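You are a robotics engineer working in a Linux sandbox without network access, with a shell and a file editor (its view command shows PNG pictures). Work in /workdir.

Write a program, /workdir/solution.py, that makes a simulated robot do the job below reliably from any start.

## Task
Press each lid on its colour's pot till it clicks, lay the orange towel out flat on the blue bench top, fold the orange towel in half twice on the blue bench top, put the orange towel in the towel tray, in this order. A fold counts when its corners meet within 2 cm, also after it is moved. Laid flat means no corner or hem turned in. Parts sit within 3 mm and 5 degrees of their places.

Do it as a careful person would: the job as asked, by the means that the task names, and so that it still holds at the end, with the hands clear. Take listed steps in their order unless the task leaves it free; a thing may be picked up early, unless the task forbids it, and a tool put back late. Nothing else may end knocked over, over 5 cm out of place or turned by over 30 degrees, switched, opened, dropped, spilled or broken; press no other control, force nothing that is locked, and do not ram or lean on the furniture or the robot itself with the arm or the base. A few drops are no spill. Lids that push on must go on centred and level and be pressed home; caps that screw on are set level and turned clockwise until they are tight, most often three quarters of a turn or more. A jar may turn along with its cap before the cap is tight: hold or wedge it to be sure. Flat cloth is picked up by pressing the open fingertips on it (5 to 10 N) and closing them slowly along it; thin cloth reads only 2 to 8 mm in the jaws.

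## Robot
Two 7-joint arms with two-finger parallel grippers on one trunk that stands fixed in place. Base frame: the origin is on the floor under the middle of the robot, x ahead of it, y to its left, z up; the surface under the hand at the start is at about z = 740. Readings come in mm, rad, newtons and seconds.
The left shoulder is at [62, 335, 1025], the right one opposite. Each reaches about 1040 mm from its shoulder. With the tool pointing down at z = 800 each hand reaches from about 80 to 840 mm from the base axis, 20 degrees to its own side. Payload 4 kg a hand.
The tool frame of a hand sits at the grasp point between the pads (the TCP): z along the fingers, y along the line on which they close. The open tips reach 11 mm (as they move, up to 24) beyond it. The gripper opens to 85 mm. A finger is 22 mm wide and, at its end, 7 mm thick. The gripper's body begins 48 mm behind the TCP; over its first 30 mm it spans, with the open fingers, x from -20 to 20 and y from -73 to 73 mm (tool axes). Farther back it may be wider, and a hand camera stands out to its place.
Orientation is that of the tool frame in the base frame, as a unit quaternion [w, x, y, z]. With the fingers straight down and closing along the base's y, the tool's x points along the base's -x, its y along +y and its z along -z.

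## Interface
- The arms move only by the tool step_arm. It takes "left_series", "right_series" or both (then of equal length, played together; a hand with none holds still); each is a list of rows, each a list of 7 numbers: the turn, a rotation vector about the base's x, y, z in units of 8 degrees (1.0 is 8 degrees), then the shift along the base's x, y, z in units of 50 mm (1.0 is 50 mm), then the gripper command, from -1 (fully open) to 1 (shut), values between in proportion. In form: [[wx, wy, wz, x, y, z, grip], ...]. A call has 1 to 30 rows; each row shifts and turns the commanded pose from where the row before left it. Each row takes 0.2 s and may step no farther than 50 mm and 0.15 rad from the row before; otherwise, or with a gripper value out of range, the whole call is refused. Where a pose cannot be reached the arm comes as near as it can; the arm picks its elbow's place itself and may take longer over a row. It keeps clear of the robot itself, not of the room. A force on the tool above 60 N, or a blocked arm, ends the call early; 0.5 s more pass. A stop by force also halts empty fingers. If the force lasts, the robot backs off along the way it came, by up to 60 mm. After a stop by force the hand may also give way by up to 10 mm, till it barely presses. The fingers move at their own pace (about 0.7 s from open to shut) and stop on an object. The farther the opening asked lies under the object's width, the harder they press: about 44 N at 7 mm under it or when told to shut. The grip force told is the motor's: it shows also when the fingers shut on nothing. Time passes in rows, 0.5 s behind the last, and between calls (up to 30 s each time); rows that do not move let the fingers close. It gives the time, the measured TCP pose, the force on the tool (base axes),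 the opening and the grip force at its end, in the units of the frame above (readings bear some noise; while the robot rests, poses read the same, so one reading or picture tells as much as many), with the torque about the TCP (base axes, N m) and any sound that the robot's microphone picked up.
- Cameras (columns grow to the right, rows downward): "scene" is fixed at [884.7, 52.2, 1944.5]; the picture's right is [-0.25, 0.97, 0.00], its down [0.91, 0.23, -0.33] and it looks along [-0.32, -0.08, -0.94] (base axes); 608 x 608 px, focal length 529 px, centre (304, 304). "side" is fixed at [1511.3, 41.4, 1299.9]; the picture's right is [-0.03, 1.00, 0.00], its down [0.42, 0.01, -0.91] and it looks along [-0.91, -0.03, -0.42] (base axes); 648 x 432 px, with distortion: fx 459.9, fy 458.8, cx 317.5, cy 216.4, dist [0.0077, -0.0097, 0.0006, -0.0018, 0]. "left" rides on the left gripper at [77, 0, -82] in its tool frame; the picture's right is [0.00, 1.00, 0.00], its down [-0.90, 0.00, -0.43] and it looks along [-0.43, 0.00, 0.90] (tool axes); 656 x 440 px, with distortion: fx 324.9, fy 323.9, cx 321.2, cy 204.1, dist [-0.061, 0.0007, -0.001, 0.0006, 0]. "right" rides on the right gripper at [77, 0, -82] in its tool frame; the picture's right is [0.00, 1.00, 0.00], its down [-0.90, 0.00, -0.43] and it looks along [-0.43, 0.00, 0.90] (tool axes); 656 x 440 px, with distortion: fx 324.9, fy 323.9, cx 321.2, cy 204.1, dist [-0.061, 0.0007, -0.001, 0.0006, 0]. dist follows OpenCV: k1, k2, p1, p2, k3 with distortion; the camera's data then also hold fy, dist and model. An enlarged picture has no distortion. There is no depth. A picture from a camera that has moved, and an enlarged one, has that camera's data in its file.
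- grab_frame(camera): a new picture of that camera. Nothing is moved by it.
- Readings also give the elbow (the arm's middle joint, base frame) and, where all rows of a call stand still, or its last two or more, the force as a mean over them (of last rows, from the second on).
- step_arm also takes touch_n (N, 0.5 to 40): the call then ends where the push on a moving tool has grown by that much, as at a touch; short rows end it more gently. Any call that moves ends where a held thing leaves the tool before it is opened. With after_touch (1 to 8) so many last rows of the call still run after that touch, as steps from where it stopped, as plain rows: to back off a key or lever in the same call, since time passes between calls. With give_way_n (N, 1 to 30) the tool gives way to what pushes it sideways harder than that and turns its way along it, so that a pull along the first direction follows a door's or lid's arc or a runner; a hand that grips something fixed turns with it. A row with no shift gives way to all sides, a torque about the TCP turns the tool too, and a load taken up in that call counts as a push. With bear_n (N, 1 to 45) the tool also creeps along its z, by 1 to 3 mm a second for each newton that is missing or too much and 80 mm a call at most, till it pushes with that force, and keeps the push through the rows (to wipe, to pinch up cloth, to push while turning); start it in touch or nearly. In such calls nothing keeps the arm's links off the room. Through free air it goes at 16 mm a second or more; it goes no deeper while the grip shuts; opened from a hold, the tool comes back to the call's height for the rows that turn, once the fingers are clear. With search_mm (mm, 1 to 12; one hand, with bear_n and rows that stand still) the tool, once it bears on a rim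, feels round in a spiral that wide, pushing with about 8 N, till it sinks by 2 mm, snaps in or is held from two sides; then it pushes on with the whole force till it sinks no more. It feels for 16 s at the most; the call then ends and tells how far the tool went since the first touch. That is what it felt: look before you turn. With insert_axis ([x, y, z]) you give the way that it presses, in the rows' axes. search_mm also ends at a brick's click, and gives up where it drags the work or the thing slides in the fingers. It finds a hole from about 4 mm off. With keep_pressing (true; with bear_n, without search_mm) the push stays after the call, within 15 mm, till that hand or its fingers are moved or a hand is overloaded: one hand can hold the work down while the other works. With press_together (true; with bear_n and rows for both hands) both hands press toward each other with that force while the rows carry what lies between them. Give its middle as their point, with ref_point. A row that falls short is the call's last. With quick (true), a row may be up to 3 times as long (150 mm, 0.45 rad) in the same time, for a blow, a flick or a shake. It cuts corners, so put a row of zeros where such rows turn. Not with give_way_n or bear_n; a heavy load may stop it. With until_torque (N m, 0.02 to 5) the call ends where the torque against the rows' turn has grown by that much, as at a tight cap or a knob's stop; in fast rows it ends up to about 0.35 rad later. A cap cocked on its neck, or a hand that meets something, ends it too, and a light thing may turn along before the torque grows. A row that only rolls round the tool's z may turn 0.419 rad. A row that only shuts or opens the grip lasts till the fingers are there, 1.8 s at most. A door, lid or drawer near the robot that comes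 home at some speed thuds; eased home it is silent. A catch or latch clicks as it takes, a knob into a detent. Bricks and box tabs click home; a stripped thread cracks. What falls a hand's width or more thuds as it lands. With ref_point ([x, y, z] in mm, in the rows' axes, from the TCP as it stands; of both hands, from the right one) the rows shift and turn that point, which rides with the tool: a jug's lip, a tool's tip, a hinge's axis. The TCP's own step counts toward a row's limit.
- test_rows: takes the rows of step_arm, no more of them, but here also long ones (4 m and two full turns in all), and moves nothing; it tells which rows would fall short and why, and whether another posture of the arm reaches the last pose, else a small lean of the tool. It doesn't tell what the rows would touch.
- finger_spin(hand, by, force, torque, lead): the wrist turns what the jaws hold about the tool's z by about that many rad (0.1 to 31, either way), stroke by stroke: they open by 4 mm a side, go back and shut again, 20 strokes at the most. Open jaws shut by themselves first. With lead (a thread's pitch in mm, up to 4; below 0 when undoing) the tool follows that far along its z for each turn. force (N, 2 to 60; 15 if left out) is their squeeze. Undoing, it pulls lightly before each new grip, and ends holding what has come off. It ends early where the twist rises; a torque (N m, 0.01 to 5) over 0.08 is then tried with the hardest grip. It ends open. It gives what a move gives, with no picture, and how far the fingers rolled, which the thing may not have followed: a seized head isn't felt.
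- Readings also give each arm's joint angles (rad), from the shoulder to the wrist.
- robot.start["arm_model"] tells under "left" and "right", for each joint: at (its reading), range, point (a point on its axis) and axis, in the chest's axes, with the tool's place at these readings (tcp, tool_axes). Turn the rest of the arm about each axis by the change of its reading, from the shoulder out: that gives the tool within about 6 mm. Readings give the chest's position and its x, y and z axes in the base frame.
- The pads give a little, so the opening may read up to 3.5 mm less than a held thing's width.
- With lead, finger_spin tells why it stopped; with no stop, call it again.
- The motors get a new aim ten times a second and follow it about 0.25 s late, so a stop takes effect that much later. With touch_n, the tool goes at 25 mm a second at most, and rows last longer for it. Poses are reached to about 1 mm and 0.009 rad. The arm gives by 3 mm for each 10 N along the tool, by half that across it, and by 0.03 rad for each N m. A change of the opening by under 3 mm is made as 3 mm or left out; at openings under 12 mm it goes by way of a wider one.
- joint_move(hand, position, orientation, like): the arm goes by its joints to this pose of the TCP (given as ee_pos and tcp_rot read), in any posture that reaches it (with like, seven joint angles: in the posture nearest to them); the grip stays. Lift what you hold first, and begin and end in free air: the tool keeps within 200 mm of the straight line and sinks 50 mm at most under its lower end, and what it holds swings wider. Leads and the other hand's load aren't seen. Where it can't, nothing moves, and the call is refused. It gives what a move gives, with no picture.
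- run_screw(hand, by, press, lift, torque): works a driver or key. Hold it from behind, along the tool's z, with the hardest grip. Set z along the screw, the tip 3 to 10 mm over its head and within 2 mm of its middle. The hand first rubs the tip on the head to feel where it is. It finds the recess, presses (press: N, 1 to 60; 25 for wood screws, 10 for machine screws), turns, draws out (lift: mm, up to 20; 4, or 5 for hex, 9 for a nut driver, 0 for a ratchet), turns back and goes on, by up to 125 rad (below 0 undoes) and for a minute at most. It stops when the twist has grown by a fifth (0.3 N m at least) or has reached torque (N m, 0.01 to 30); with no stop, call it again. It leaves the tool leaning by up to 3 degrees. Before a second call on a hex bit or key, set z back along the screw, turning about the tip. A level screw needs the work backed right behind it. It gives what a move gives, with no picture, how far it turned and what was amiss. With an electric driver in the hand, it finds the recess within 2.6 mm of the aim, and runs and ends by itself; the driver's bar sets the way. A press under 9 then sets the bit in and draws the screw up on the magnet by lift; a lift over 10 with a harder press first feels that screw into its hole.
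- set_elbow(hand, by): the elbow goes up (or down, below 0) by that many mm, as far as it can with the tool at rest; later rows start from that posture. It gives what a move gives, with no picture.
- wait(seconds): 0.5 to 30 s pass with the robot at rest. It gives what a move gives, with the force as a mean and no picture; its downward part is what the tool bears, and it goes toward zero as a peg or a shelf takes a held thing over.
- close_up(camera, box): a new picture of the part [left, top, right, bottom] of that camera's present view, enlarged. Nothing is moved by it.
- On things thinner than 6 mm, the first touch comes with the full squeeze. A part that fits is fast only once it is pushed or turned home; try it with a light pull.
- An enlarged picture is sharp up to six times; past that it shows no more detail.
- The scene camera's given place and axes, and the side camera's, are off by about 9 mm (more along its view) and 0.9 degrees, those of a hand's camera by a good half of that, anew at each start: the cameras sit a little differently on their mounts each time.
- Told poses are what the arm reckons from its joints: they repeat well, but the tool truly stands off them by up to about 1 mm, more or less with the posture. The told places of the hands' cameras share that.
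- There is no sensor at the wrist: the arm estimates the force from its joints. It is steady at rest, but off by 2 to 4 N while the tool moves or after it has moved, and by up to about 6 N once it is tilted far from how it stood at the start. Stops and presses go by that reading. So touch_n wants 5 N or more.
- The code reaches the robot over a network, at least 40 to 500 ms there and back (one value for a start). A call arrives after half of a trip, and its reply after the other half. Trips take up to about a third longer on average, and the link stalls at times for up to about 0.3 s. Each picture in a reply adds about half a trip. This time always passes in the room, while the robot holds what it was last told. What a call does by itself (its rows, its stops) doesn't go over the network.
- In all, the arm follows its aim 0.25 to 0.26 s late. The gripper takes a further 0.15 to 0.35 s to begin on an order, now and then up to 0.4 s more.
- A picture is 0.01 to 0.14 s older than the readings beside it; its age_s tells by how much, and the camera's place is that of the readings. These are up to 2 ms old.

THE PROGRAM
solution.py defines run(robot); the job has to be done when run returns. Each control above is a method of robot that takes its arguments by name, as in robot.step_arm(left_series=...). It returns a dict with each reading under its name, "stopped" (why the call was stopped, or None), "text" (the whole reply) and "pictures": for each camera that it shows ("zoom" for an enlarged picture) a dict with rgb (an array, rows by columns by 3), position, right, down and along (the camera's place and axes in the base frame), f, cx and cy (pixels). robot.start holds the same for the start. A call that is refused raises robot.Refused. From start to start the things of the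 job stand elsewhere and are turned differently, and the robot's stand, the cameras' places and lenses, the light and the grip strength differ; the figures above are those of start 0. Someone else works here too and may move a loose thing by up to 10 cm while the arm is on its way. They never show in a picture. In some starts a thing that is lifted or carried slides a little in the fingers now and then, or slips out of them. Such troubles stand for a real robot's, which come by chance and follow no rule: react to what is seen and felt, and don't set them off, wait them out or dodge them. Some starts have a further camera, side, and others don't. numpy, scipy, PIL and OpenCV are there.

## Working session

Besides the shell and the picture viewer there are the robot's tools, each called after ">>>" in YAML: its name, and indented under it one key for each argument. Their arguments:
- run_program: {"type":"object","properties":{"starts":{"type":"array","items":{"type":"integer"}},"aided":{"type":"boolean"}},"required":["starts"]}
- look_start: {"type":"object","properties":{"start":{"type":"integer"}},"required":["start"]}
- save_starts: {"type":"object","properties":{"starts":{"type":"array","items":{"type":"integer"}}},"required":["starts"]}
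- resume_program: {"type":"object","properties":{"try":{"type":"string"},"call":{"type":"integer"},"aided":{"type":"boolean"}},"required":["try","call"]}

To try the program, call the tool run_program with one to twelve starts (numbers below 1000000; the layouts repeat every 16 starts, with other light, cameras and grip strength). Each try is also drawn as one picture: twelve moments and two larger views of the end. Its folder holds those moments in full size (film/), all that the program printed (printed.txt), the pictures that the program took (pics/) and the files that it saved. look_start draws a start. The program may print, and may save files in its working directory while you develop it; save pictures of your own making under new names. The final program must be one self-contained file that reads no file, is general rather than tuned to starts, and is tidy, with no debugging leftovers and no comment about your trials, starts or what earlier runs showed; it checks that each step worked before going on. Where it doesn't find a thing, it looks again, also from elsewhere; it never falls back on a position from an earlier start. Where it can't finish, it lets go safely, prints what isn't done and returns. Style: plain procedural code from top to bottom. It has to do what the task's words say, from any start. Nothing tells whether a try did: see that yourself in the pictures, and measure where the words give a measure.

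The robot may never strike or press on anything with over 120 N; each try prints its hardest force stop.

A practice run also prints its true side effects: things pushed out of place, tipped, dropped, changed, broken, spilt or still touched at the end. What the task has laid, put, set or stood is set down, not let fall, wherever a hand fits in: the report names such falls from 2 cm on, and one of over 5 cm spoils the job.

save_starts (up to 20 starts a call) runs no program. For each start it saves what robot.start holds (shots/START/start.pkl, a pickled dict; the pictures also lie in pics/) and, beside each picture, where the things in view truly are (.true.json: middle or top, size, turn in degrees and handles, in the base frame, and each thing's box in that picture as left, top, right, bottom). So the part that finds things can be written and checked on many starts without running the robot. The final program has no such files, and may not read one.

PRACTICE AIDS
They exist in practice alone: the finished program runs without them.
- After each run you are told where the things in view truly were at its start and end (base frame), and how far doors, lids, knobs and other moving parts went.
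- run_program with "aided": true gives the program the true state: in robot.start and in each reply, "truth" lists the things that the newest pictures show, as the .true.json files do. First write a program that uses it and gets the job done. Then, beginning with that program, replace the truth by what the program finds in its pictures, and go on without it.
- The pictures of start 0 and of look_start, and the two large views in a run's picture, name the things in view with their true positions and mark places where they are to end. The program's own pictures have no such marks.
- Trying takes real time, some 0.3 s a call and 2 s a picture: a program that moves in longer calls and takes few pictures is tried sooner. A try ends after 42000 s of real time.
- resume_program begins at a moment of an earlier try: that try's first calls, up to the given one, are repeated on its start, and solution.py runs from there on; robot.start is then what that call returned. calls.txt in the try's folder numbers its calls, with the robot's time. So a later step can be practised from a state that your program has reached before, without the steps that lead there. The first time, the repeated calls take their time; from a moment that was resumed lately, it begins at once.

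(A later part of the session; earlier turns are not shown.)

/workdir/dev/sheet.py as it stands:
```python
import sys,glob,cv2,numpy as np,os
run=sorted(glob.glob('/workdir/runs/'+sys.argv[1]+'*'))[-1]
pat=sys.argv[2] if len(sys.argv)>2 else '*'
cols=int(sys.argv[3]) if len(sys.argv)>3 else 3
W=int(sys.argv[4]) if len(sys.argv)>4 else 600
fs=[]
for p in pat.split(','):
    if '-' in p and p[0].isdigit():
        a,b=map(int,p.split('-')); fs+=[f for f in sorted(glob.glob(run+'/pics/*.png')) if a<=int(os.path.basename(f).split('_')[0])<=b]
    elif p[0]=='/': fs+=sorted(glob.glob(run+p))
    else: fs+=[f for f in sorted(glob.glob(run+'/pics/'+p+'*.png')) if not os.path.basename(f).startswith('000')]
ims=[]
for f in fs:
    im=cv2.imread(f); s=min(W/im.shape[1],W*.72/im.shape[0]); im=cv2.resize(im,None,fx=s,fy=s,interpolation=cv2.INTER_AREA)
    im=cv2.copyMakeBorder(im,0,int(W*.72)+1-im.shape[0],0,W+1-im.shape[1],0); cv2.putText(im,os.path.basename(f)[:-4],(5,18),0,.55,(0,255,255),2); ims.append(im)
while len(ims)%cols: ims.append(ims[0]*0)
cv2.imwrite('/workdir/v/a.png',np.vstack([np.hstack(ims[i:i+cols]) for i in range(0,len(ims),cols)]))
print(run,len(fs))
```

>>> run_program:
  starts: [0,5,10]
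  aided: true

```text
start 0: the program ran to its end; ended at 77 s after 34 calls; force stops 0; side effects: none; picture: runs/005_start0/film.png
truly, at the start (base frame, mm): red pot lid middle [600.0, -494.0, 746.0], turned -144.0 degrees; yellow pot lid middle [489.0, -548.0, 746.0], turned -126.0 degrees; green pot lid middle [332.0, -488.0, 746.0], turned 11.0 degrees; purple pot lid middle [433.0, -651.0, 746.0], turned 5.0 degrees; orange towel middle [563.0, -28.0, 757.0], its own corners [[536.0, -58.0, 741.0], [634.0, -135.0, 743.0], [642.0, -44.0, 741.0], [527.0, 131.0, 741.0]], 31% lying open; blue bench top top [680.0, -100.0, 740.0], turned -90.0 degrees; tray top [636.0, 304.0, 744.0], turned -97.0 degrees; towel tray middle [636.0, 304.0, 757.0], turned -97.0 degrees
truly, at the end (base frame, mm): red pot lid middle [600.0, -494.0, 746.0], turned -144.0 degrees; yellow pot lid middle [489.0, -548.0, 746.0], turned -126.0 degrees; green pot lid middle [332.0, -488.0, 746.0], turned 11.0 degrees; purple pot lid middle [433.0, -651.0, 746.0], turned 5.0 degrees; orange towel middle [597.0, -18.0, 750.0], its own corners [[639.0, 58.0, 749.0], [680.0, -74.0, 744.0], [487.0, -53.0, 741.0], [384.0, -18.0, 763.0]], 45% lying open; blue bench top top [680.0, -100.0, 740.0], turned -90.0 degrees; tray top [636.0, 304.0, 744.0], turned -97.0 degrees; towel tray middle [636.0, 304.0, 757.0], turned -97.0 degrees
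  <start> t=0.0 real=0 own=[[536, -58, 741], [634, -135, 743], [642, -44, 741], [527, 131, 741]] open=0.31 top=807.0 w=85.0,85.0 err=[0.0, 0.0] F=[0.0, 0.0, 0.0],[0.0, 0.0, 0.0] 
  <pinched> t=16.4 real=59 own=[[536, -58, 741], [634, -135, 743], [644, -45, 741], [532, 113, 740]] open=0.31 top=807.0 w=2.4,85.0 err=[0.0, 0.3] F=[0.8, 0.0, 7.1],[-0.3, -0.4, 0.3] 
  <hang> t=21.6 real=104 own=[[460, -296, 874], [584, -299, 800], [524, -271, 1053], [518, -283, 1270]] open=0.13 top=1298.0 w=2.4,85.0 err=[0.4, 0.7] F=[-0.8, -2.8, 0.6],[0.2, 0.2, 0.4] 
  <trail> t=25.6 real=133 own=[[461, -83, 741], [614, -209, 741], [496, -2, 745], [504, 83, 949]] open=0.48 top=969.0 w=2.4,85.0 err=[1.0, 0.9] F=[-0.9, -1.5, -0.2],[-0.1, 0.3, 0.9] 
  <pinched> t=36.8 real=208 own=[[463, -86, 741], [609, -192, 740], [507, -17, 749], [505, 84, 950]] open=0.48 top=969.0 w=2.4,2.4 err=[0.6, 0.0] F=[-0.4, -0.9, 0.0],[0.0, 0.0, 7.0] 
  <diag> t=41.1 real=261 own=[[435, -241, 849], [499, -384, 1048], [529, -50, 833], [502, 83, 1050]] open=0.35 top=1069.0 w=2.4,2.4 err=[0.5, 1.1] F=[0.4, -1.7, 1.5],[-0.3, 1.8, 0.1] 
  <laid> t=45.4 real=331 own=[[486, -241, 741], [699, -357, 752], [611, -49, 742], [703, 56, 770]] open=0.55 top=789.0 w=2.4,2.4 err=[0.5, 2.4] F=[0.0, -0.5, -0.9],[-1.5, -0.2, 0.6] 
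  <let go> t=50.1 real=387 own=[[486, -241, 741], [699, -385, 741], [611, -49, 742], [702, 56, 770]] open=0.56 top=790.0 w=2.4,85.0 err=[0.3, 2.4] F=[-0.1, 1.1, -0.5],[0.1, 1.6, 0.8] 
  <pinched> t=62.0 real=499 own=[[485, -237, 741], [700, -375, 741], [611, -55, 740], [702, 55, 770]] open=0.54 top=790.0 w=2.4,3.5 err=[0.4, 0.0] F=[0.1, -1.1, -0.6],[-0.1, 1.0, 6.9] 
  <two> t=65.5 real=534 own=[[664, -16, 758], [719, -114, 741], [749, -77, 884], [753, -12, 1109]] open=0.14 top=1125.0 w=2.4,0.0 err=[0.0, 0.0] F=[-0.3, -0.2, 0.4],[0.0, 1.3, 0.5] stopped in row 14 (right hand): the held thing left the tool; the commanded pose is now the measured one
  <down> t=71.6 real=580 own=[[639, 58, 749], [680, -75, 744], [487, -53, 741], [398, -19, 742]] open=0.44 top=778.0 w=2.4,0.0 err=[0.7, 2.3] F=[-0.3, -0.9, 2.6],[-0.5, 0.3, 1.6] 
  <flat> t=76.5 real=598 own=[[639, 58, 749], [680, -74, 744], [487, -53, 741], [384, -18, 763]] open=0.45 top=778.0 w=85.0,85.0 err=[1.2, 1.5] F=[-1.5, 0.0, 0.1],[-1.5, 1.1, 1.7]

start 5: the program ran to its end; ended at 59 s after 36 calls; force stops 2, the hardest at 100 N; side effects: cu towel is still touched; picture: runs/005_start5/film.png
truly, at the start (base frame, mm): red pot lid middle [565.0, -431.0, 746.0], turned -174.0 degrees; yellow pot lid middle [342.0, -514.0, 746.0], turned -98.0 degrees; green pot lid middle [631.0, -531.0, 746.0], turned -125.0 degrees; purple pot lid middle [438.0, -500.0, 746.0], turned -137.0 degrees; orange towel middle [502.0, -14.0, 757.0], its own corners [[492.0, -43.0, 741.0], [533.0, -120.0, 751.0], [621.0, -6.0, 741.0], [462.0, 133.0, 741.0]], 28% lying open; blue bench top top [630.0, -50.0, 740.0], turned -90.0 degrees; tray top [523.0, 333.0, 744.0], turned -70.0 degrees; towel tray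 middle [523.0, 333.0, 757.0], turned -70.0 degrees
truly, at the end (base frame, mm): red pot lid middle [565.0, -431.0, 746.0], turned -174.0 degrees; yellow pot lid middle [342.0, -514.0, 746.0], turned -98.0 degrees; green pot lid middle [631.0, -531.0, 746.0], turned -125.0 degrees; purple pot lid middle [438.0, -500.0, 746.0], turned -137.0 degrees; orange towel middle [528.0, 0.0, 753.0], its own corners [[549.0, -56.0, 741.0], [595.0, -140.0, 743.0], [625.0, -16.0, 743.0], [474.0, 169.0, 742.0]], 35% lying open; blue bench top top [630.0, -50.0, 740.0], turned -90.0 degrees; tray top [523.0, 333.0, 744.0], turned -70.0 degrees; towel tray middle [523.0, 333.0, 757.0], turned -70.0 degrees
  <start> t=0.0 real=0 own=[[492, -43, 741], [533, -120, 751], [621, -6, 741], [462, 133, 741]] open=0.28 top=790.0 w=85.0,85.0 err=[0.0, 0.0] F=[0.0, 0.0, 0.0],[0.0, 0.0, 0.0] 
  <pinched> t=7.5 real=16 own=[[492, -43, 741], [533, -120, 751], [621, -6, 741], [462, 133, 741]] open=0.28 top=790.0 w=0.0,85.0 err=[0.0, 57.5] F=[0.3, -0.7, 1.2],[0.0, -0.9, 0.4] 
  <hang> t=14.8 real=31 own=[[492, -43, 741], [533, -120, 751], [621, -6, 741], [462, 133, 741]] open=0.28 top=790.0 w=0.0,85.0 err=[81.6, 83.1] F=[0.6, 0.4, 0.4],[2.1, 0.0, 1.2] 
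  <trail> t=18.6 real=40 own=[[492, -43, 741], [533, -120, 751], [621, -6, 741], [462, 133, 741]] open=0.28 top=790.0 w=0.0,85.0 err=[82.4, 83.1] F=[0.6, -0.5, 0.8],[0.1, -0.9, 0.2] 
  <pinched> t=24.0 real=54 own=[[492, -43, 741], [533, -120, 751], [621, -6, 741], [462, 133, 741]] open=0.28 top=790.0 w=0.0,0.0 err=[81.9, 0.0] F=[0.5, 1.0, 0.6],[-0.6, -0.1, 1.2] 
  <diag> t=25.6 real=59 own=[[492, -43, 741], [533, -120, 751], [621, -6, 741], [462, 133, 741]] open=0.28 top=790.0 w=0.0,0.0 err=[179.8, 385.6] F=[0.6, 1.0, 0.5],[0.0, -1.2, 0.9] 
  <laid> t=27.6 real=76 own=[[527, -50, 741], [608, -129, 741], [611, -31, 741], [472, 158, 742]] open=0.36 top=785.0 w=0.0,0.0 err=[0.0, 0.0] F=[1.0, 0.6, -2.3],[0.7, -1.6, 1.7] stopped in row 6 (right hand): the force on the tool passed its limit at 95 N (the readings are from after the stop); the commanded pose is now the measured one
  <let go> t=30.3 real=97 own=[[514, -59, 741], [589, -157, 741], [606, -28, 741], [475, 161, 742]] open=0.38 top=784.0 w=0.0,40.2 err=[1.7, 278.3] F=[-1.2, 0.2, 0.0],[-0.4, -0.1, -0.6] 
  <pinched> t=44.4 real=207 own=[[524, -54, 741], [597, -139, 742], [613, -13, 742], [474, 171, 742]] open=0.35 top=793.0 w=0.0,82.3 err=[2.1, 0.0] F=[-1.0, 0.2, 0.2],[-0.2, -0.4, 7.3] 
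  <two> t=45.2 real=215 own=[[524, -54, 741], [597, -139, 742], [613, -13, 742], [474, 171, 742]] open=0.35 top=793.0 w=0.0,82.3 err=[443.3, 537.6] F=[-0.3, 0.6, -0.4],[0.1, -1.4, 7.1] 
  <down> t=50.7 real=302 own=[[545, -55, 741], [595, -140, 743], [630, -15, 741], [473, 169, 742]] open=0.35 top=792.0 w=0.0,83.9 err=[215.3, 282.0] F=[-1.5, 0.6, 0.0],[-3.6, -1.8, 12.3] 
  <flat> t=58.9 real=413 own=[[549, -56, 741], [595, -140, 743], [625, -16, 743], [474, 169, 742]] open=0.35 top=793.0 w=35.9,37.1 err=[0.0, 0.0] F=[0.1, 0.2, -0.6],[1.8, 0.4, -0.3] stopped in row 4 (right hand): the held thing left the tool; the commanded pose is now the measured one

start 10: the program ran to its end; ended at 74 s after 34 calls; force stops 0; side effects: none; picture: runs/005_start10/film.png
truly, at the start (base frame, mm): red pot lid middle [668.0, -519.0, 746.0], turned -130.0 degrees; yellow pot lid middle [880.0, -292.0, 746.0], turned 36.0 degrees; green pot lid middle [554.0, -595.0, 746.0], turned -128.0 degrees; purple pot lid middle [539.0, -485.0, 746.0], turned 51.0 degrees; orange towel middle [585.0, -89.0, 757.0], its own corners [[602.0, -108.0, 741.0], [659.0, -170.0, 758.0], [666.0, -44.0, 741.0], [489.0, 5.0, 741.0]], 28% lying open; blue bench top top [730.0, -50.0, 740.0], turned -90.0 degrees; tray top [673.0, 253.0, 744.0], turned -90.0 degrees; towel tray middle [673.0, 253.0, 757.0], turned -90.0 degrees
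truly, at the end (base frame, mm): red pot lid middle [668.0, -519.0, 746.0], turned -130.0 degrees; yellow pot lid middle [880.0, -292.0, 746.0], turned 36.0 degrees; green pot lid middle [554.0, -595.0, 746.0], turned -128.0 degrees; purple pot lid middle [539.0, -485.0, 746.0], turned 51.0 degrees; orange towel middle [610.0, 54.0, 752.0], its own corners [[652.0, 4.0, 741.0], [839.0, 102.0, 761.0], [559.0, -44.0, 741.0], [477.0, 34.0, 748.0]], 36% lying open; blue bench top top [730.0, -50.0, 740.0], turned -90.0 degrees; tray top [673.0, 253.0, 744.0], turned -90.0 degrees; towel tray middle [673.0, 253.0, 757.0], turned -90.0 degrees
  <start> t=0.0 real=0 own=[[602, -108, 741], [659, -170, 758], [666, -44, 741], [489, 5, 741]] open=0.28 top=795.0 w=85.1,85.1 err=[0.0, 0.0] F=[0.0, 0.0, 0.0],[0.0, 0.0, 0.0] 
  <pinched> t=16.6 real=84 own=[[602, -108, 741], [660, -170, 758], [665, -44, 741], [499, -9, 740]] open=0.27 top=793.0 w=2.5,85.1 err=[0.0, 1.0] F=[-3.4, 1.9, 7.1],[-0.4, 0.8, -3.0] 
  <hang> t=22.0 real=128 own=[[473, -225, 917], [591, -183, 843], [589, -206, 1074], [563, -248, 1236]] open=0.12 top=1291.0 w=2.5,85.1 err=[1.2, 0.3] F=[-2.5, 3.5, -1.8],[0.3, -0.3, -1.8] 
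  <trail> t=25.8 real=162 own=[[447, -44, 755], [568, -53, 742], [567, 80, 750], [533, 136, 924]] open=0.21 top=980.0 w=2.5,85.1 err=[1.4, 0.5] F=[-2.6, 0.1, -2.6],[1.4, -0.2, -2.6] 
  <pinched> t=36.3 real=317 own=[[452, -46, 758], [565, -37, 740], [576, 75, 750], [535, 135, 924]] open=0.21 top=980.0 w=2.5,2.5 err=[1.0, 0.0] F=[-2.9, 1.4, -3.4],[-1.0, 1.1, 6.6] 
  <diag> t=40.7 real=385 own=[[493, -158, 875], [545, -330, 1045], [577, 8, 865], [536, 115, 1018]] open=0.32 top=1079.0 w=2.9,2.9 err=[4.9, 4.1] F=[-3.5, -5.8, 0.8],[-0.5, 6.1, -0.8] 
  <laid> t=44.7 real=428 own=[[520, -158, 744], [746, -306, 750], [596, 14, 741], [744, 91, 742]] open=0.55 top=798.0 w=2.5,2.5 err=[1.4, 2.9] F=[-2.5, 0.7, 0.7],[-0.7, 0.7, -3.6] 
  <let go> t=48.5 real=461 own=[[520, -159, 744], [759, -320, 741], [596, 15, 741], [744, 92, 742]] open=0.55 top=798.0 w=2.5,85.1 err=[1.7, 2.6] F=[-2.8, 0.6, -0.6],[0.7, -0.8, -1.6] 
  <pinched> t=59.4 real=557 own=[[515, -162, 744], [762, -309, 741], [608, 1, 741], [741, 85, 746]] open=0.53 top=798.0 w=2.5,2.5 err=[1.5, 0.0] F=[-2.6, 0.6, 0.5],[0.5, -0.3, 6.4] 
  <two> t=63.5 real=592 own=[[715, -29, 854], [834, 119, 763], [887, 93, 1005], [819, 22, 1153]] open=0.17 top=1198.0 w=2.5,0.4 err=[0.0, 0.0] F=[-0.9, 1.4, -0.4],[-0.4, 1.1, -1.7] stopped in row 19 (right hand): the held thing left the tool; the commanded pose is now the measured one
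  <down> t=68.2 real=637 own=[[652, 4, 741], [839, 101, 759], [559, -44, 741], [469, 34, 753]] open=0.36 top=779.0 w=2.5,0.4 err=[0.5, 1.0] F=[-0.2, 1.0, 2.9],[0.2, -0.9, -1.6] 
  <flat> t=73.6 real=669 own=[[652, 4, 741], [839, 102, 761], [559, -44, 741], [477, 34, 748]] open=0.36 top=777.0 w=85.1,85.1 err=[0.5, 1.4] F=[-3.3, -1.0, 0.4],[1.6, 0.6, -1.4]
```

```bash
cd /workdir; for d in $(ls -d runs/* | tail -3); do echo $d; stat -c '%y %n' $d/solution.py $d/printed.txt; cat $d/printed.txt; done
```

```text
runs/005_start0
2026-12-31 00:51:55.404646922 +0000 runs/005_start0/solution.py
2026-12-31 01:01:54.185229442 +0000 runs/005_start0/printed.txt
  <start> t=0.0 real=0 own=[[536, -58, 741], [634, -135, 743], [642, -44, 741], [527, 131, 741]] open=0.31 top=807.0 w=85.0,85.0 err=[0.0, 0.0] F=[0.0, 0.0, 0.0],[0.0, 0.0, 0.0] 
  <pinched> t=16.4 real=59 own=[[536, -58, 741], [634, -135, 743], [644, -45, 741], [532, 113, 740]] open=0.31 top=807.0 w=2.4,85.0 err=[0.0, 0.3] F=[0.8, 0.0, 7.1],[-0.3, -0.4, 0.3] 
  <hang> t=21.6 real=104 own=[[460, -296, 874], [584, -299, 800], [524, -271, 1053], [518, -283, 1270]] open=0.13 top=1298.0 w=2.4,85.0 err=[0.4, 0.7] F=[-0.8, -2.8, 0.6],[0.2, 0.2, 0.4] 
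  <trail> t=25.6 real=133 own=[[461, -83, 741], [614, -209, 741], [496, -2, 745], [504, 83, 949]] open=0.48 top=969.0 w=2.4,85.0 err=[1.0, 0.9] F=[-0.9, -1.5, -0.2],[-0.1, 0.3, 0.9] 
  <pinched> t=36.8 real=208 own=[[463, -86, 741], [609, -192, 740], [507, -17, 749], [505, 84, 950]] open=0.48 top=969.0 w=2.4,2.4 err=[0.6, 0.0] F=[-0.4, -0.9, 0.0],[0.0, 0.0, 7.0] 
  <diag> t=41.1 real=261 own=[[435, -241, 849], [499, -384, 1048], [529, -50, 833], [502, 83, 1050]] open=0.35 top=1069.0 w=2.4,2.4 err=[0.5, 1.1] F=[0.4, -1.7, 1.5],[-0.3, 1.8, 0.1] 
  <laid> t=45.4 real=331 own=[[486, -241, 741], [699, -357, 752], [611, -49, 742], [703, 56, 770]] open=0.55 top=789.0 w=2.4,2.4 err=[0.5, 2.4] F=[0.0, -0.5, -0.9],[-1.5, -0.2, 0.6] 
  <let go> t=50.1 real=387 own=[[486, -241, 741], [699, -385, 741], [611, -49, 742], [702, 56, 770]] open=0.56 top=790.0 w=2.4,85.0 err=[0.3, 2.4] F=[-0.1, 1.1, -0.5],[0.1, 1.6, 0.8] 
  <pinched> t=62.0 real=499 own=[[485, -237, 741], [700, -375, 741], [611, -55, 740], [702, 55, 770]] open=0.54 top=790.0 w=2.4,3.5 err=[0.4, 0.0] F=[0.1, -1.1, -0.6],[-0.1, 1.0, 6.9] 
  <two> t=65.5 real=534 own=[[664, -16, 758], [719, -114, 741], [749, -77, 884], [753, -12, 1109]] open=0.14 top=1125.0 w=2.4,0.0 err=[0.0, 0.0] F=[-0.3, -0.2, 0.4],[0.0, 1.3, 0.5] stopped in row 14 (right hand): the held thing left the tool; the commanded pose is now the measured one
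  <down> t=71.6 real=580 own=[[639, 58, 749], [680, -75, 744], [487, -53, 741], [398, -19, 742]] open=0.44 top=778.0 w=2.4,0.0 err=[0.7, 2.3] F=[-0.3, -0.9, 2.6],[-0.5, 0.3, 1.6] 
  <flat> t=76.5 real=598 own=[[639, 58, 749], [680, -74, 744], [487, -53, 741], [384, -18, 763]] open=0.45 top=778.0 w=85.0,85.0 err=[1.2, 1.5] F=[-1.5, 0.0, 0.1],[-1.5, 1.1, 1.7] 
runs/005_start10
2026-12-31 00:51:59.302364900 +0000 runs/005_start10/solution.py
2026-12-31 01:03:08.706636920 +0000 runs/005_start10/printed.txt
  <start> t=0.0 real=0 own=[[602, -108, 741], [659, -170, 758], [666, -44, 741], [489, 5, 741]] open=0.28 top=795.0 w=85.1,85.1 err=[0.0, 0.0] F=[0.0, 0.0, 0.0],[0.0, 0.0, 0.0] 
  <pinched> t=16.6 real=84 own=[[602, -108, 741], [660, -170, 758], [665, -44, 741], [499, -9, 740]] open=0.27 top=793.0 w=2.5,85.1 err=[0.0, 1.0] F=[-3.4, 1.9, 7.1],[-0.4, 0.8, -3.0] 
  <hang> t=22.0 real=128 own=[[473, -225, 917], [591, -183, 843], [589, -206, 1074], [563, -248, 1236]] open=0.12 top=1291.0 w=2.5,85.1 err=[1.2, 0.3] F=[-2.5, 3.5, -1.8],[0.3, -0.3, -1.8] 
  <trail> t=25.8 real=162 own=[[447, -44, 755], [568, -53, 742], [567, 80, 750], [533, 136, 924]] open=0.21 top=980.0 w=2.5,85.1 err=[1.4, 0.5] F=[-2.6, 0.1, -2.6],[1.4, -0.2, -2.6] 
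  <pinched> t=36.3 real=317 own=[[452, -46, 758], [565, -37, 740], [576, 75, 750], [535, 135, 924]] open=0.21 top=980.0 w=2.5,2.5 err=[1.0, 0.0] F=[-2.9, 1.4, -3.4],[-1.0, 1.1, 6.6] 
  <diag> t=40.7 real=385 own=[[493, -158, 875], [545, -330, 1045], [577, 8, 865], [536, 115, 1018]] open=0.32 top=1079.0 w=2.9,2.9 err=[4.9, 4.1] F=[-3.5, -5.8, 0.8],[-0.5, 6.1, -0.8] 
  <laid> t=44.7 real=428 own=[[520, -158, 744], [746, -306, 750], [596, 14, 741], [744, 91, 742]] open=0.55 top=798.0 w=2.5,2.5 err=[1.4, 2.9] F=[-2.5, 0.7, 0.7],[-0.7, 0.7, -3.6] 
  <let go> t=48.5 real=461 own=[[520, -159, 744], [759, -320, 741], [596, 15, 741], [744, 92, 742]] open=0.55 top=798.0 w=2.5,85.1 err=[1.7, 2.6] F=[-2.8, 0.6, -0.6],[0.7, -0.8, -1.6] 
  <pinched> t=59.4 real=557 own=[[515, -162, 744], [762, -309, 741], [608, 1, 741], [741, 85, 746]] open=0.53 top=798.0 w=2.5,2.5 err=[1.5, 0.0] F=[-2.6, 0.6, 0.5],[0.5, -0.3, 6.4] 
  <two> t=63.5 real=592 own=[[715, -29, 854], [834, 119, 763], [887, 93, 1005], [819, 22, 1153]] open=0.17 top=1198.0 w=2.5,0.4 err=[0.0, 0.0] F=[-0.9, 1.4, -0.4],[-0.4, 1.1, -1.7] stopped in row 19 (right hand): the held thing left the tool; the commanded pose is now the measured one
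  <down> t=68.2 real=637 own=[[652, 4, 741], [839, 101, 759], [559, -44, 741], [469, 34, 753]] open=0.36 top=779.0 w=2.5,0.4 err=[0.5, 1.0] F=[-0.2, 1.0, 2.9],[0.2, -0.9, -1.6] 
  <flat> t=73.6 real=669 own=[[652, 4, 741], [839, 102, 761], [559, -44, 741], [477, 34, 748]] open=0.36 top=777.0 w=85.1,85.1 err=[0.5, 1.4] F=[-3.3, -1.0, 0.4],[1.6, 0.6, -1.4] 
runs/005_start5
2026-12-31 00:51:57.041213924 +0000 runs/005_start5/solution.py
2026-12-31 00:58:50.874123908 +0000 runs/005_start5/printed.txt
  <start> t=0.0 real=0 own=[[492, -43, 741], [533, -120, 751], [621, -6, 741], [462, 133, 741]] open=0.28 top=790.0 w=85.0,85.0 err=[0.0, 0.0] F=[0.0, 0.0, 0.0],[0.0, 0.0, 0.0] 
  <pinched> t=7.5 real=16 own=[[492, -43, 741], [533, -120, 751], [621, -6, 741], [462, 133, 741]] open=0.28 top=790.0 w=0.0,85.0 err=[0.0, 57.5] F=[0.3, -0.7, 1.2],[0.0, -0.9, 0.4] 
  <hang> t=14.8 real=31 own=[[492, -43, 741], [533, -120, 751], [621, -6, 741], [462, 133, 741]] open=0.28 top=790.0 w=0.0,85.0 err=[81.6, 83.1] F=[0.6, 0.4, 0.4],[2.1, 0.0, 1.2] 
  <trail> t=18.6 real=40 own=[[492, -43, 741], [533, -120, 751], [621, -6, 741], [462, 133, 741]] open=0.28 top=790.0 w=0.0,85.0 err=[82.4, 83.1] F=[0.6, -0.5, 0.8],[0.1, -0.9, 0.2] 
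  <pinched> t=24.0 real=54 own=[[492, -43, 741], [533, -120, 751], [621, -6, 741], [462, 133, 741]] open=0.28 top=790.0 w=0.0,0.0 err=[81.9, 0.0] F=[0.5, 1.0, 0.6],[-0.6, -0.1, 1.2] 
  <diag> t=25.6 real=59 own=[[492, -43, 741], [533, -120, 751], [621, -6, 741], [462, 133, 741]] open=0.28 top=790.0 w=0.0,0.0 err=[179.8, 385.6] F=[0.6, 1.0, 0.5],[0.0, -1.2, 0.9] 
  <laid> t=27.6 real=76 own=[[527, -50, 741], [608, -129, 741], [611, -31, 741], [472, 158, 742]] open=0.36 top=785.0 w=0.0,0.0 err=[0.0, 0.0] F=[1.0, 0.6, -2.3],[0.7, -1.6, 1.7] stopped in row 6 (right hand): the force on the tool passed its limit at 95 N (the readings are from after the stop); the commanded pose is now the measured one
  <let go> t=30.3 real=97 own=[[514, -59, 741], [589, -157, 741], [606, -28, 741], [475, 161, 742]] open=0.38 top=784.0 w=0.0,40.2 err=[1.7, 278.3] F=[-1.2, 0.2, 0.0],[-0.4, -0.1, -0.6] 
  <pinched> t=44.4 real=207 own=[[524, -54, 741], [597, -139, 742], [613, -13, 742], [474, 171, 742]] open=0.35 top=793.0 w=0.0,82.3 err=[2.1, 0.0] F=[-1.0, 0.2, 0.2],[-0.2, -0.4, 7.3] 
  <two> t=45.2 real=215 own=[[524, -54, 741], [597, -139, 742], [613, -13, 742], [474, 171, 742]] open=0.35 top=793.0 w=0.0,82.3 err=[443.3, 537.6] F=[-0.3, 0.6, -0.4],[0.1, -1.4, 7.1] 
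  <down> t=50.7 real=302 own=[[545, -55, 741], [595, -140, 743], [630, -15, 741], [473, 169, 742]] open=0.35 top=792.0 w=0.0,83.9 err=[215.3, 282.0] F=[-1.5, 0.6, 0.0],[-3.6, -1.8, 12.3] 
  <flat> t=58.9 real=413 own=[[549, -56, 741], [595, -140, 743], [625, -16, 743], [474, 169, 742]] open=0.35 top=793.0 w=35.9,37.1 err=[0.0, 0.0] F=[0.1, 0.2, -0.6],[1.8, 0.4, -0.3] stopped in row 4 (right hand): the held thing left the tool; the commanded pose is now the measured one
```

```bash
cd /workdir; head -8 runs/005_start5/calls.txt; python3 - <<'E'
import pickle,glob
for f in sorted(glob.glob('runs/005_start5/log_*'))[:2]:
    d=pickle.load(open(f,'rb')); print(f,{k:v for k,v in d['state'].items() if k!='truth'})
E
python3 dev/sheet.py 005_start0 '*' 4 490
```

```text
1 2.2 s step_arm
2 3.9 s step_arm
3 4.0 s grab_frame
4 5.5 s step_arm
5 7.5 s step_arm
6 13.7 s step_arm
7 14.8 s step_arm
8 14.9 s grab_frame
runs/005_start5/log_01_near.pkl {'stopped': None, 'time': 3.9, 'left_ee_pos': [460.3, 112.8, 961.6], 'left_tcp_rot': [0.0, -0.5, 0.866, 0.001], 'left_ft_force': [-0.2, 0.8, 1.1], 'left_torque': [-0.03, 0.1, 0.06], 'left_gripper_width': 36.3, 'left_grasp_force': 0.1, 'left_joint angles': [0.342, 0.436, -0.223, 1.593, 0.103, 1.124, 1.504], 'left_elbow': [228.1, 276.0, 1406.8], 'right_ee_pos': [454.8, -392.5, 1035.6], 'right_tcp_rot': [0.002, -0.441, 0.898, -0.001], 'right_ft_force': [0.1, -0.9, 0.7], 'right_torque': [0.43, -0.31, -0.1], 'right_gripper_width': 85.0, 'right_grasp_force': 0.0, 'right_joint angles': [2.243, -1.168, 1.004, 1.649, 1.07, 2.049, 3.061], 'right_elbow': [306.0, -626.1, 1194.9], "left joints allow a turn about the tool's z of": [2.443, -5.585], 'chest position': [-0.1, -0.1, 1024.8], 'chest axes': [[1.0, 0.0, 0.0], [0.0, 1.0, 0.0], [0.0, 0.0, 1.0]]}
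runs/005_start5/log_02_hang.pkl {'stopped': None, 'time': 14.8, 'left_ee_pos': [492.5, -195.6, 1212.5], 'left_tcp_rot': [0.168, 0.961, -0.086, 0.2], 'left_ft_force': [0.6, 0.4, 0.4], 'left_torque': [0.1, 0.34, -0.22], 'left_gripper_width': 0.0, 'left_grasp_force': 25.5, 'left_joint angles': [1.061, 0.579, 0.415, 0.681, -0.237, 1.386, -0.609], 'left_elbow': [178.0, 129.9, 1376.1], 'right_ee_pos': [444.5, -404.7, 1034.6], 'right_tcp_rot': [0.002, -0.437, 0.9, -0.001], 'right_ft_force': [2.1, 0.0, 1.2], 'right_torque': [0.32, 0.34, -0.08], 'right_gripper_width': 85.0, 'right_grasp_force': 0.0, 'right_joint angles': [2.203, -1.173, 0.984, 1.676, 1.058, 2.053, 3.06], 'right_elbow': [294.0, -637.1, 1192.0], 'right hand out of reach, approached as far as the arm can': 'row 2 (row 2: joint 6, 7 at its end (1 is at the shoulder); short by 9.0 mm and 0.0 rad)', "left joints allow a turn about the tool's z of": [3.84, -2.618], "right joints allow a turn about the tool's z of": [6.283, 0.0], 'chest position': [-0.1, -0.1, 1024.8], 'chest axes': [[1.0, 0.0, 0.0], [0.0, 1.0, 0.0], [0.0, 0.0, 1.0]]}
/workdir/runs/005_start0 14
```

View /workdir/v/a.png

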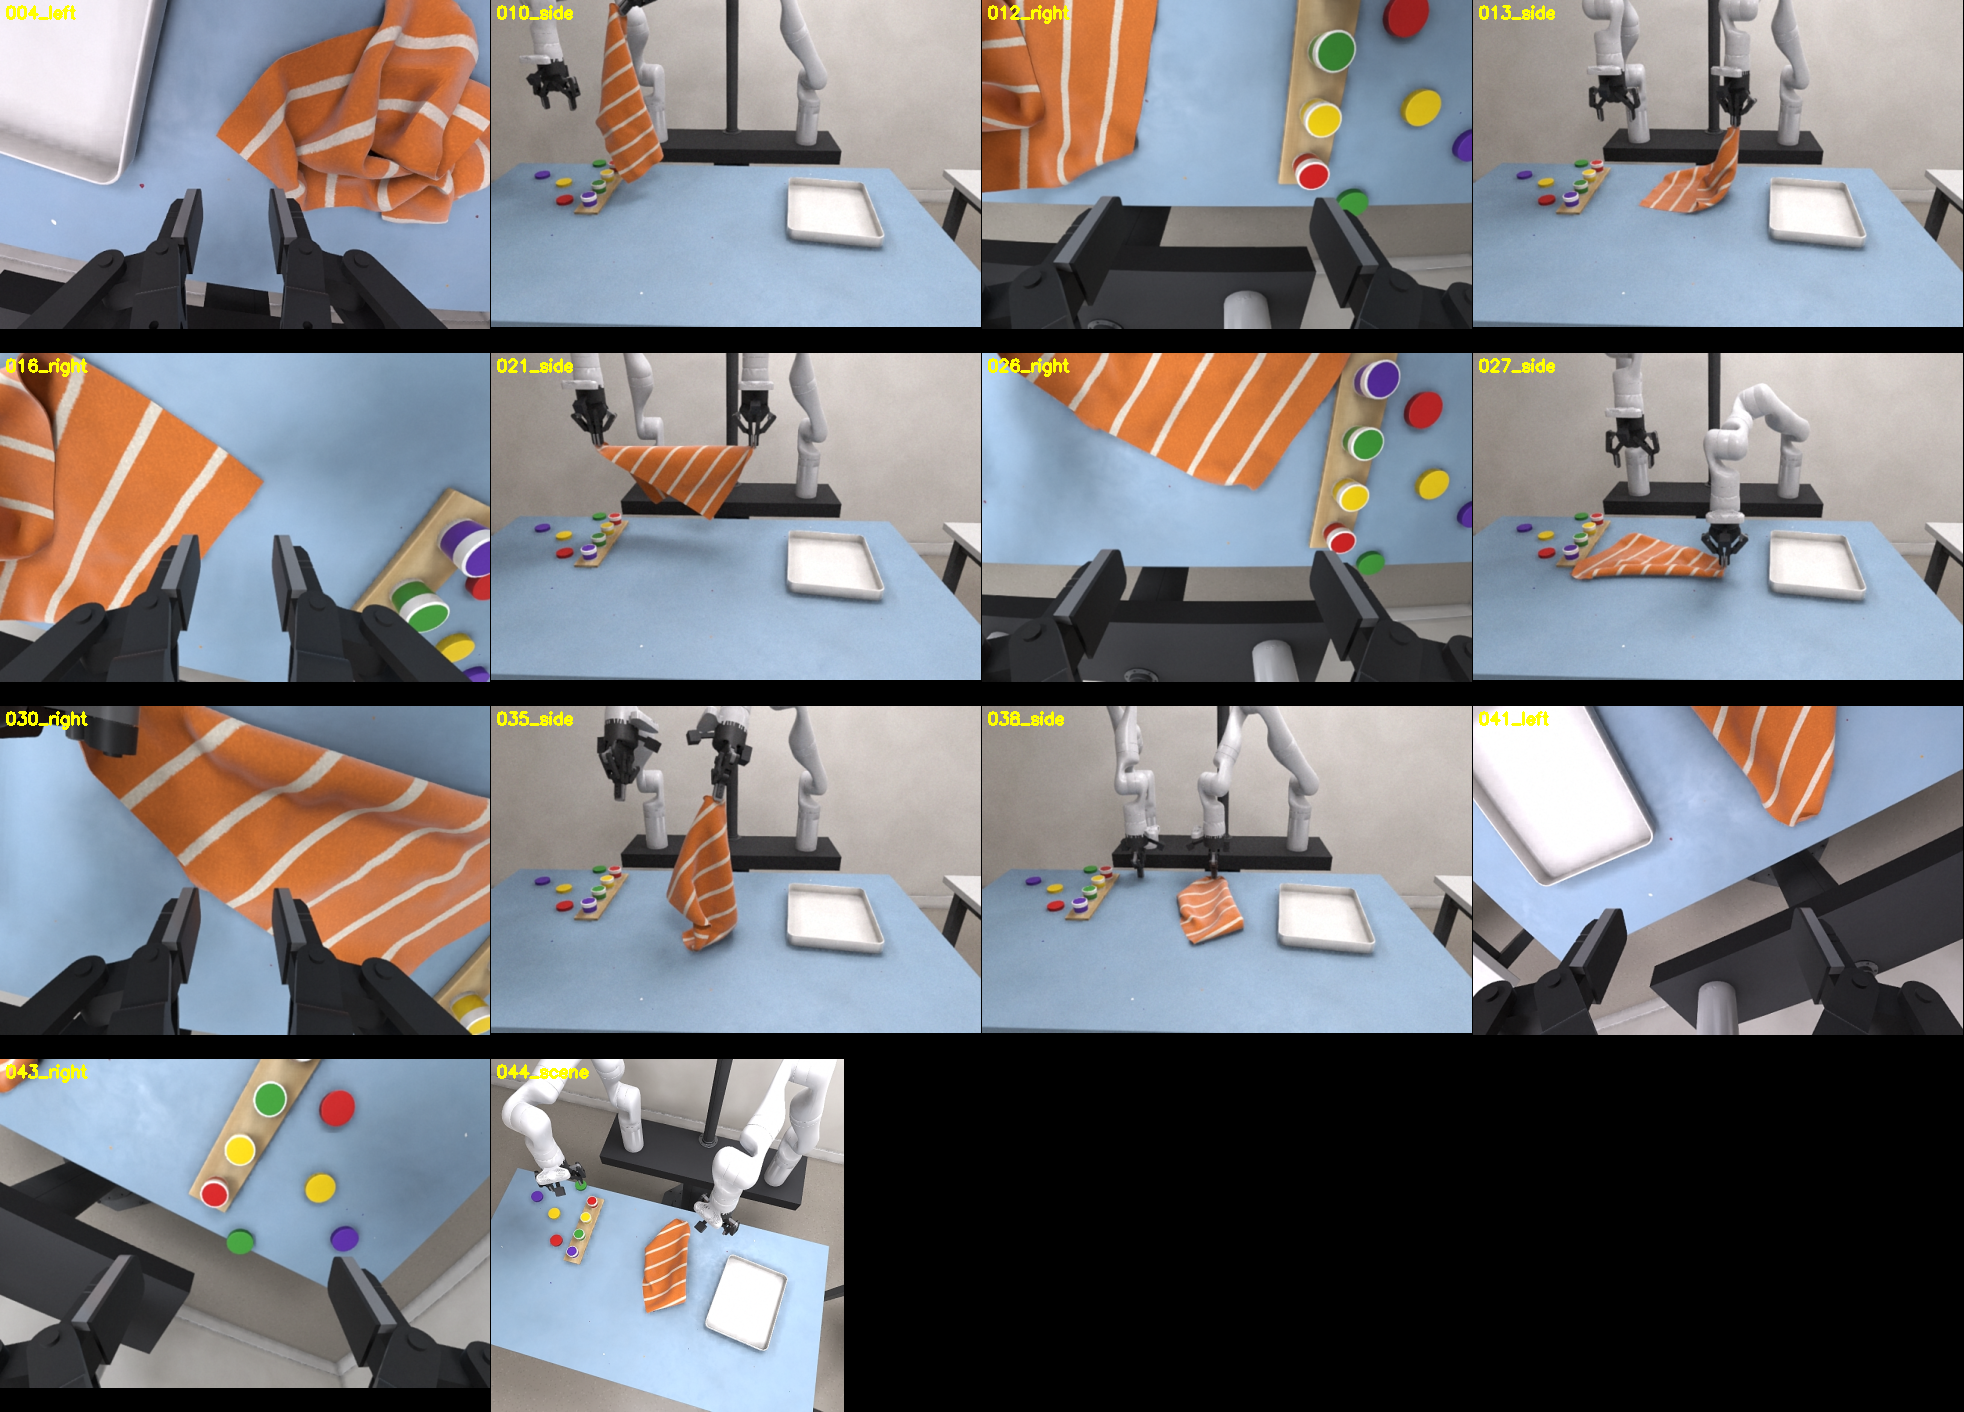

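```bash
cd /workdir; head -12 runs/005_start0/calls.txt | tr '\n' ';'; echo; python3 - <<'E'
import pickle,glob,numpy as np
for f in sorted(glob.glob('shots/*/start.pkl'),key=lambda f:int(f.split('/')[1])):
    s=pickle.load(open(f,'rb')); print(f.split('/')[1],np.round(s['left_joint angles'],1),np.round(s['right_joint angles'],1),np.round(s['right_tcp_rot'],1),'side' in s['pictures'])
E
python3 dev/sheet.py 005_start10 '*' 4 490
```

```text
1 5.6 s step_arm;2 7.2 s step_arm;3 7.3 s grab_frame;4 8.9 s step_arm;5 16.4 s step_arm;6 21.6 s step_arm;7 21.8 s grab_frame;8 25.6 s step_arm;9 25.8 s grab_frame;10 26.0 s grab_frame;11 27.8 s step_arm;12 28.0 s grab_frame;
0 [ 0.4  0.6 -0.3  0.9  0.2  1.7  2.5] [ 0.5  0.5  1.1  1.4 -0.4  1.6 -2.5] [0. 0. 1. 0.] True
1 [-0.1  0.4 -0.6  1.4  0.2  1.3  2.7] [-0.3  0.5 -0.9  1.4  0.4  1.4  2.5] [0. 0. 1. 0.] True
2 [-0.5  0.3 -1.2  1.5  0.3  1.5  2.5] [-0.2  0.6 -0.9  1.4  0.4  1.4  2.5] [0. 0. 1. 0.] True
3 [-0.3  0.5 -0.9  1.5  0.4  1.3  2.6] [-0.3  0.5 -1.   1.4  0.4  1.5  2.5] [0. 0. 1. 0.] True
4 [-0.   0.6 -0.7  1.3  0.4  1.4  2.4] [-0.2  0.3 -0.8  1.5  0.2  1.5  2.5] [0. 0. 1. 0.] True
5 [ 0.2  0.4 -0.4  1.3  0.1  1.5  2.5] [ 2.1 -0.7  1.3  1.6  0.6  1.7  2.4] [0. 0. 1. 0.] True
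6 [ 0.   0.5 -0.6  1.3  0.3  1.4  2.5] [-0.6  0.6 -1.3  1.5  0.6  1.5  2.4] [0. 0. 1. 0.] True
7 [ 0.1  0.4 -0.5  1.5  0.2  1.3  2.5] [-0.4  0.5 -1.   1.6  0.5  1.3  2.5] [ 0.  0.  1. -0.] True
8 [ 0.9  0.3  0.1  1.5 -0.   1.3  2.4] [-0.9  0.6 -1.6  1.6  0.6  1.6  2.5] [0. 0. 1. 0.] True
9 [ 0.   0.6 -0.7  1.3  0.4  1.4  2.5] [ 2.1 -0.6  1.4  1.6  0.6  1.6  2.5] [0. 0. 1. 0.] True
10 [ 0.2  0.6 -0.5  1.2  0.3  1.4  2.5] [ 0.6  0.5  1.1  1.5 -0.4  1.5 -2.6] [0. 0. 1. 0.] True
11 [ 0.1  0.3 -0.5  1.4  0.2  1.4  2.5] [ 0.6  0.5  1.1  1.5 -0.5  1.4 -2.6] [0. 0. 1. 0.] True
12 [ 0.2  0.4 -0.4  1.4  0.1  1.4  2.5] [-0.6  0.5 -1.1  1.6  0.5  1.3  2.6] [ 0. -0.  1.  0.] True
13 [ 0.3  0.4 -0.4  1.4  0.2  1.3  2.4] [ 2.1 -0.7  1.4  1.7  0.7  1.6  2.4] [0. 0. 1. 0.] True
14 [ 0.8  0.3 -0.   1.6  0.   1.2  2.4] [ 0.5  0.4  0.9  1.6 -0.3  1.3 -2.7] [ 0. -0.  1.  0.] True
15 [ 0.1  0.5 -0.5  1.4  0.2  1.4  2.6] [-0.8  0.6 -1.2  1.5  0.5  1.4  2.6] [ 0. -0.  1. -0.] True
16 [ 0.3  0.4 -0.3  1.3  0.1  1.4  2.5] [ 0.5  0.4  1.   1.5 -0.3  1.5 -2.7] [0. 0. 1. 0.] True
17 [-0.2  0.4 -0.6  1.6  0.2  1.2  2.7] [-0.6  0.4 -1.3  1.5  0.3  1.5  2.4] [0. 0. 1. 0.] True
18 [-0.1  0.3 -0.7  1.5  0.2  1.4  2.5] [-0.5  0.5 -1.1  1.5  0.5  1.4  2.5] [0. 0. 1. 0.] True
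19 [-0.2  0.4 -0.6  1.5  0.3  1.3  2.7] [-0.4  0.6 -1.1  1.4  0.5  1.5  2.4] [0. 0. 1. 0.] True
20 [-0.1  0.5 -0.8  1.3  0.4  1.4  2.5] [-0.6  0.4 -1.   1.6  0.3  1.3  2.7] [0. 0. 1. 0.] True
21 [ 0.3  0.6 -0.4  0.9  0.2  1.6  2.5] [ 0.4  0.6  1.   1.4 -0.5  1.4 -2.6] [0. 0. 1. 0.] True
22 [ 0.2  0.4 -0.5  1.4  0.2  1.4  2.5] [-0.6  0.4 -1.3  1.5  0.3  1.5  2.4] [0. 0. 1. 0.] True
23 [ 0.3  0.4 -0.4  1.4  0.2  1.4  2.5] [-0.4  0.5 -1.   1.4  0.4  1.4  2.5] [0. 0. 1. 0.] True
24 [ 0.3  0.4 -0.4  1.4  0.1  1.4  2.5] [-0.8  0.6 -1.5  1.6  0.6  1.5  2.4] [0. 0. 1. 0.] True
25 [ 0.4  0.6 -0.4  0.9  0.2  1.6  2.5] [ 0.4  0.5  1.   1.4 -0.4  1.5 -2.5] [0. 0. 1. 0.] True
26 [ 0.3  0.4 -0.4  1.4  0.1  1.4  2.5] [ 0.6  0.5  1.2  1.4 -0.4  1.6 -2.6] [0. 0. 1. 0.] True
27 [ 0.   0.4 -0.7  1.4  0.2  1.4  2.4] [-0.6  0.6 -1.4  1.4  0.6  1.6  2.4] [0. 0. 1. 0.] True
28 [ 0.2  0.3 -0.4  1.4  0.1  1.5  2.5] [ 0.6  0.6  1.3  1.5 -0.6  1.4 -2.4] [0. 0. 1. 0.] True
29 [ 0.7  0.3 -0.1  1.5  0.   1.4  2.4] [ 0.   0.6  0.8  1.2 -0.4  1.5 -2.5] [0. 0. 1. 0.] True
30 [ 0.9  0.3  0.1  1.5 -0.   1.3  2.4] [ 1.9 -0.6  1.3  1.6  0.6  1.7  2.5] [0. 0. 1. 0.] True
31 [-0.1  0.5 -0.7  1.3  0.3  1.4  2.5] [ 0.6  0.5  1.1  1.5 -0.5  1.4 -2.6] [0. 0. 1. 0.] True
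32 [ 0.2  0.6 -0.5  1.2  0.3  1.4  2.5] [ 0.4  0.4  0.9  1.6 -0.3  1.3 -2.7] [0. 0. 1. 0.] True
33 [ 0.2  0.3 -0.4  1.4  0.1  1.4  2.5] [-0.6  0.6 -1.2  1.6  0.6  1.4  2.4] [0. 0. 1. 0.] True
48 [ 0.4  0.4 -0.5  1.6  0.2  1.2  2.2] [ 0.4  0.6  0.9  1.3 -0.5  1.4 -2.6] [0. 0. 1. 0.] True
64 [ 0.4  0.4 -0.3  1.2  0.1  1.6  2.5] [ 0.9  0.3  1.5  1.6 -0.3  1.5 -2.6] [ 0.  0.  1. -0.] True
/workdir/runs/005_start10 14
```

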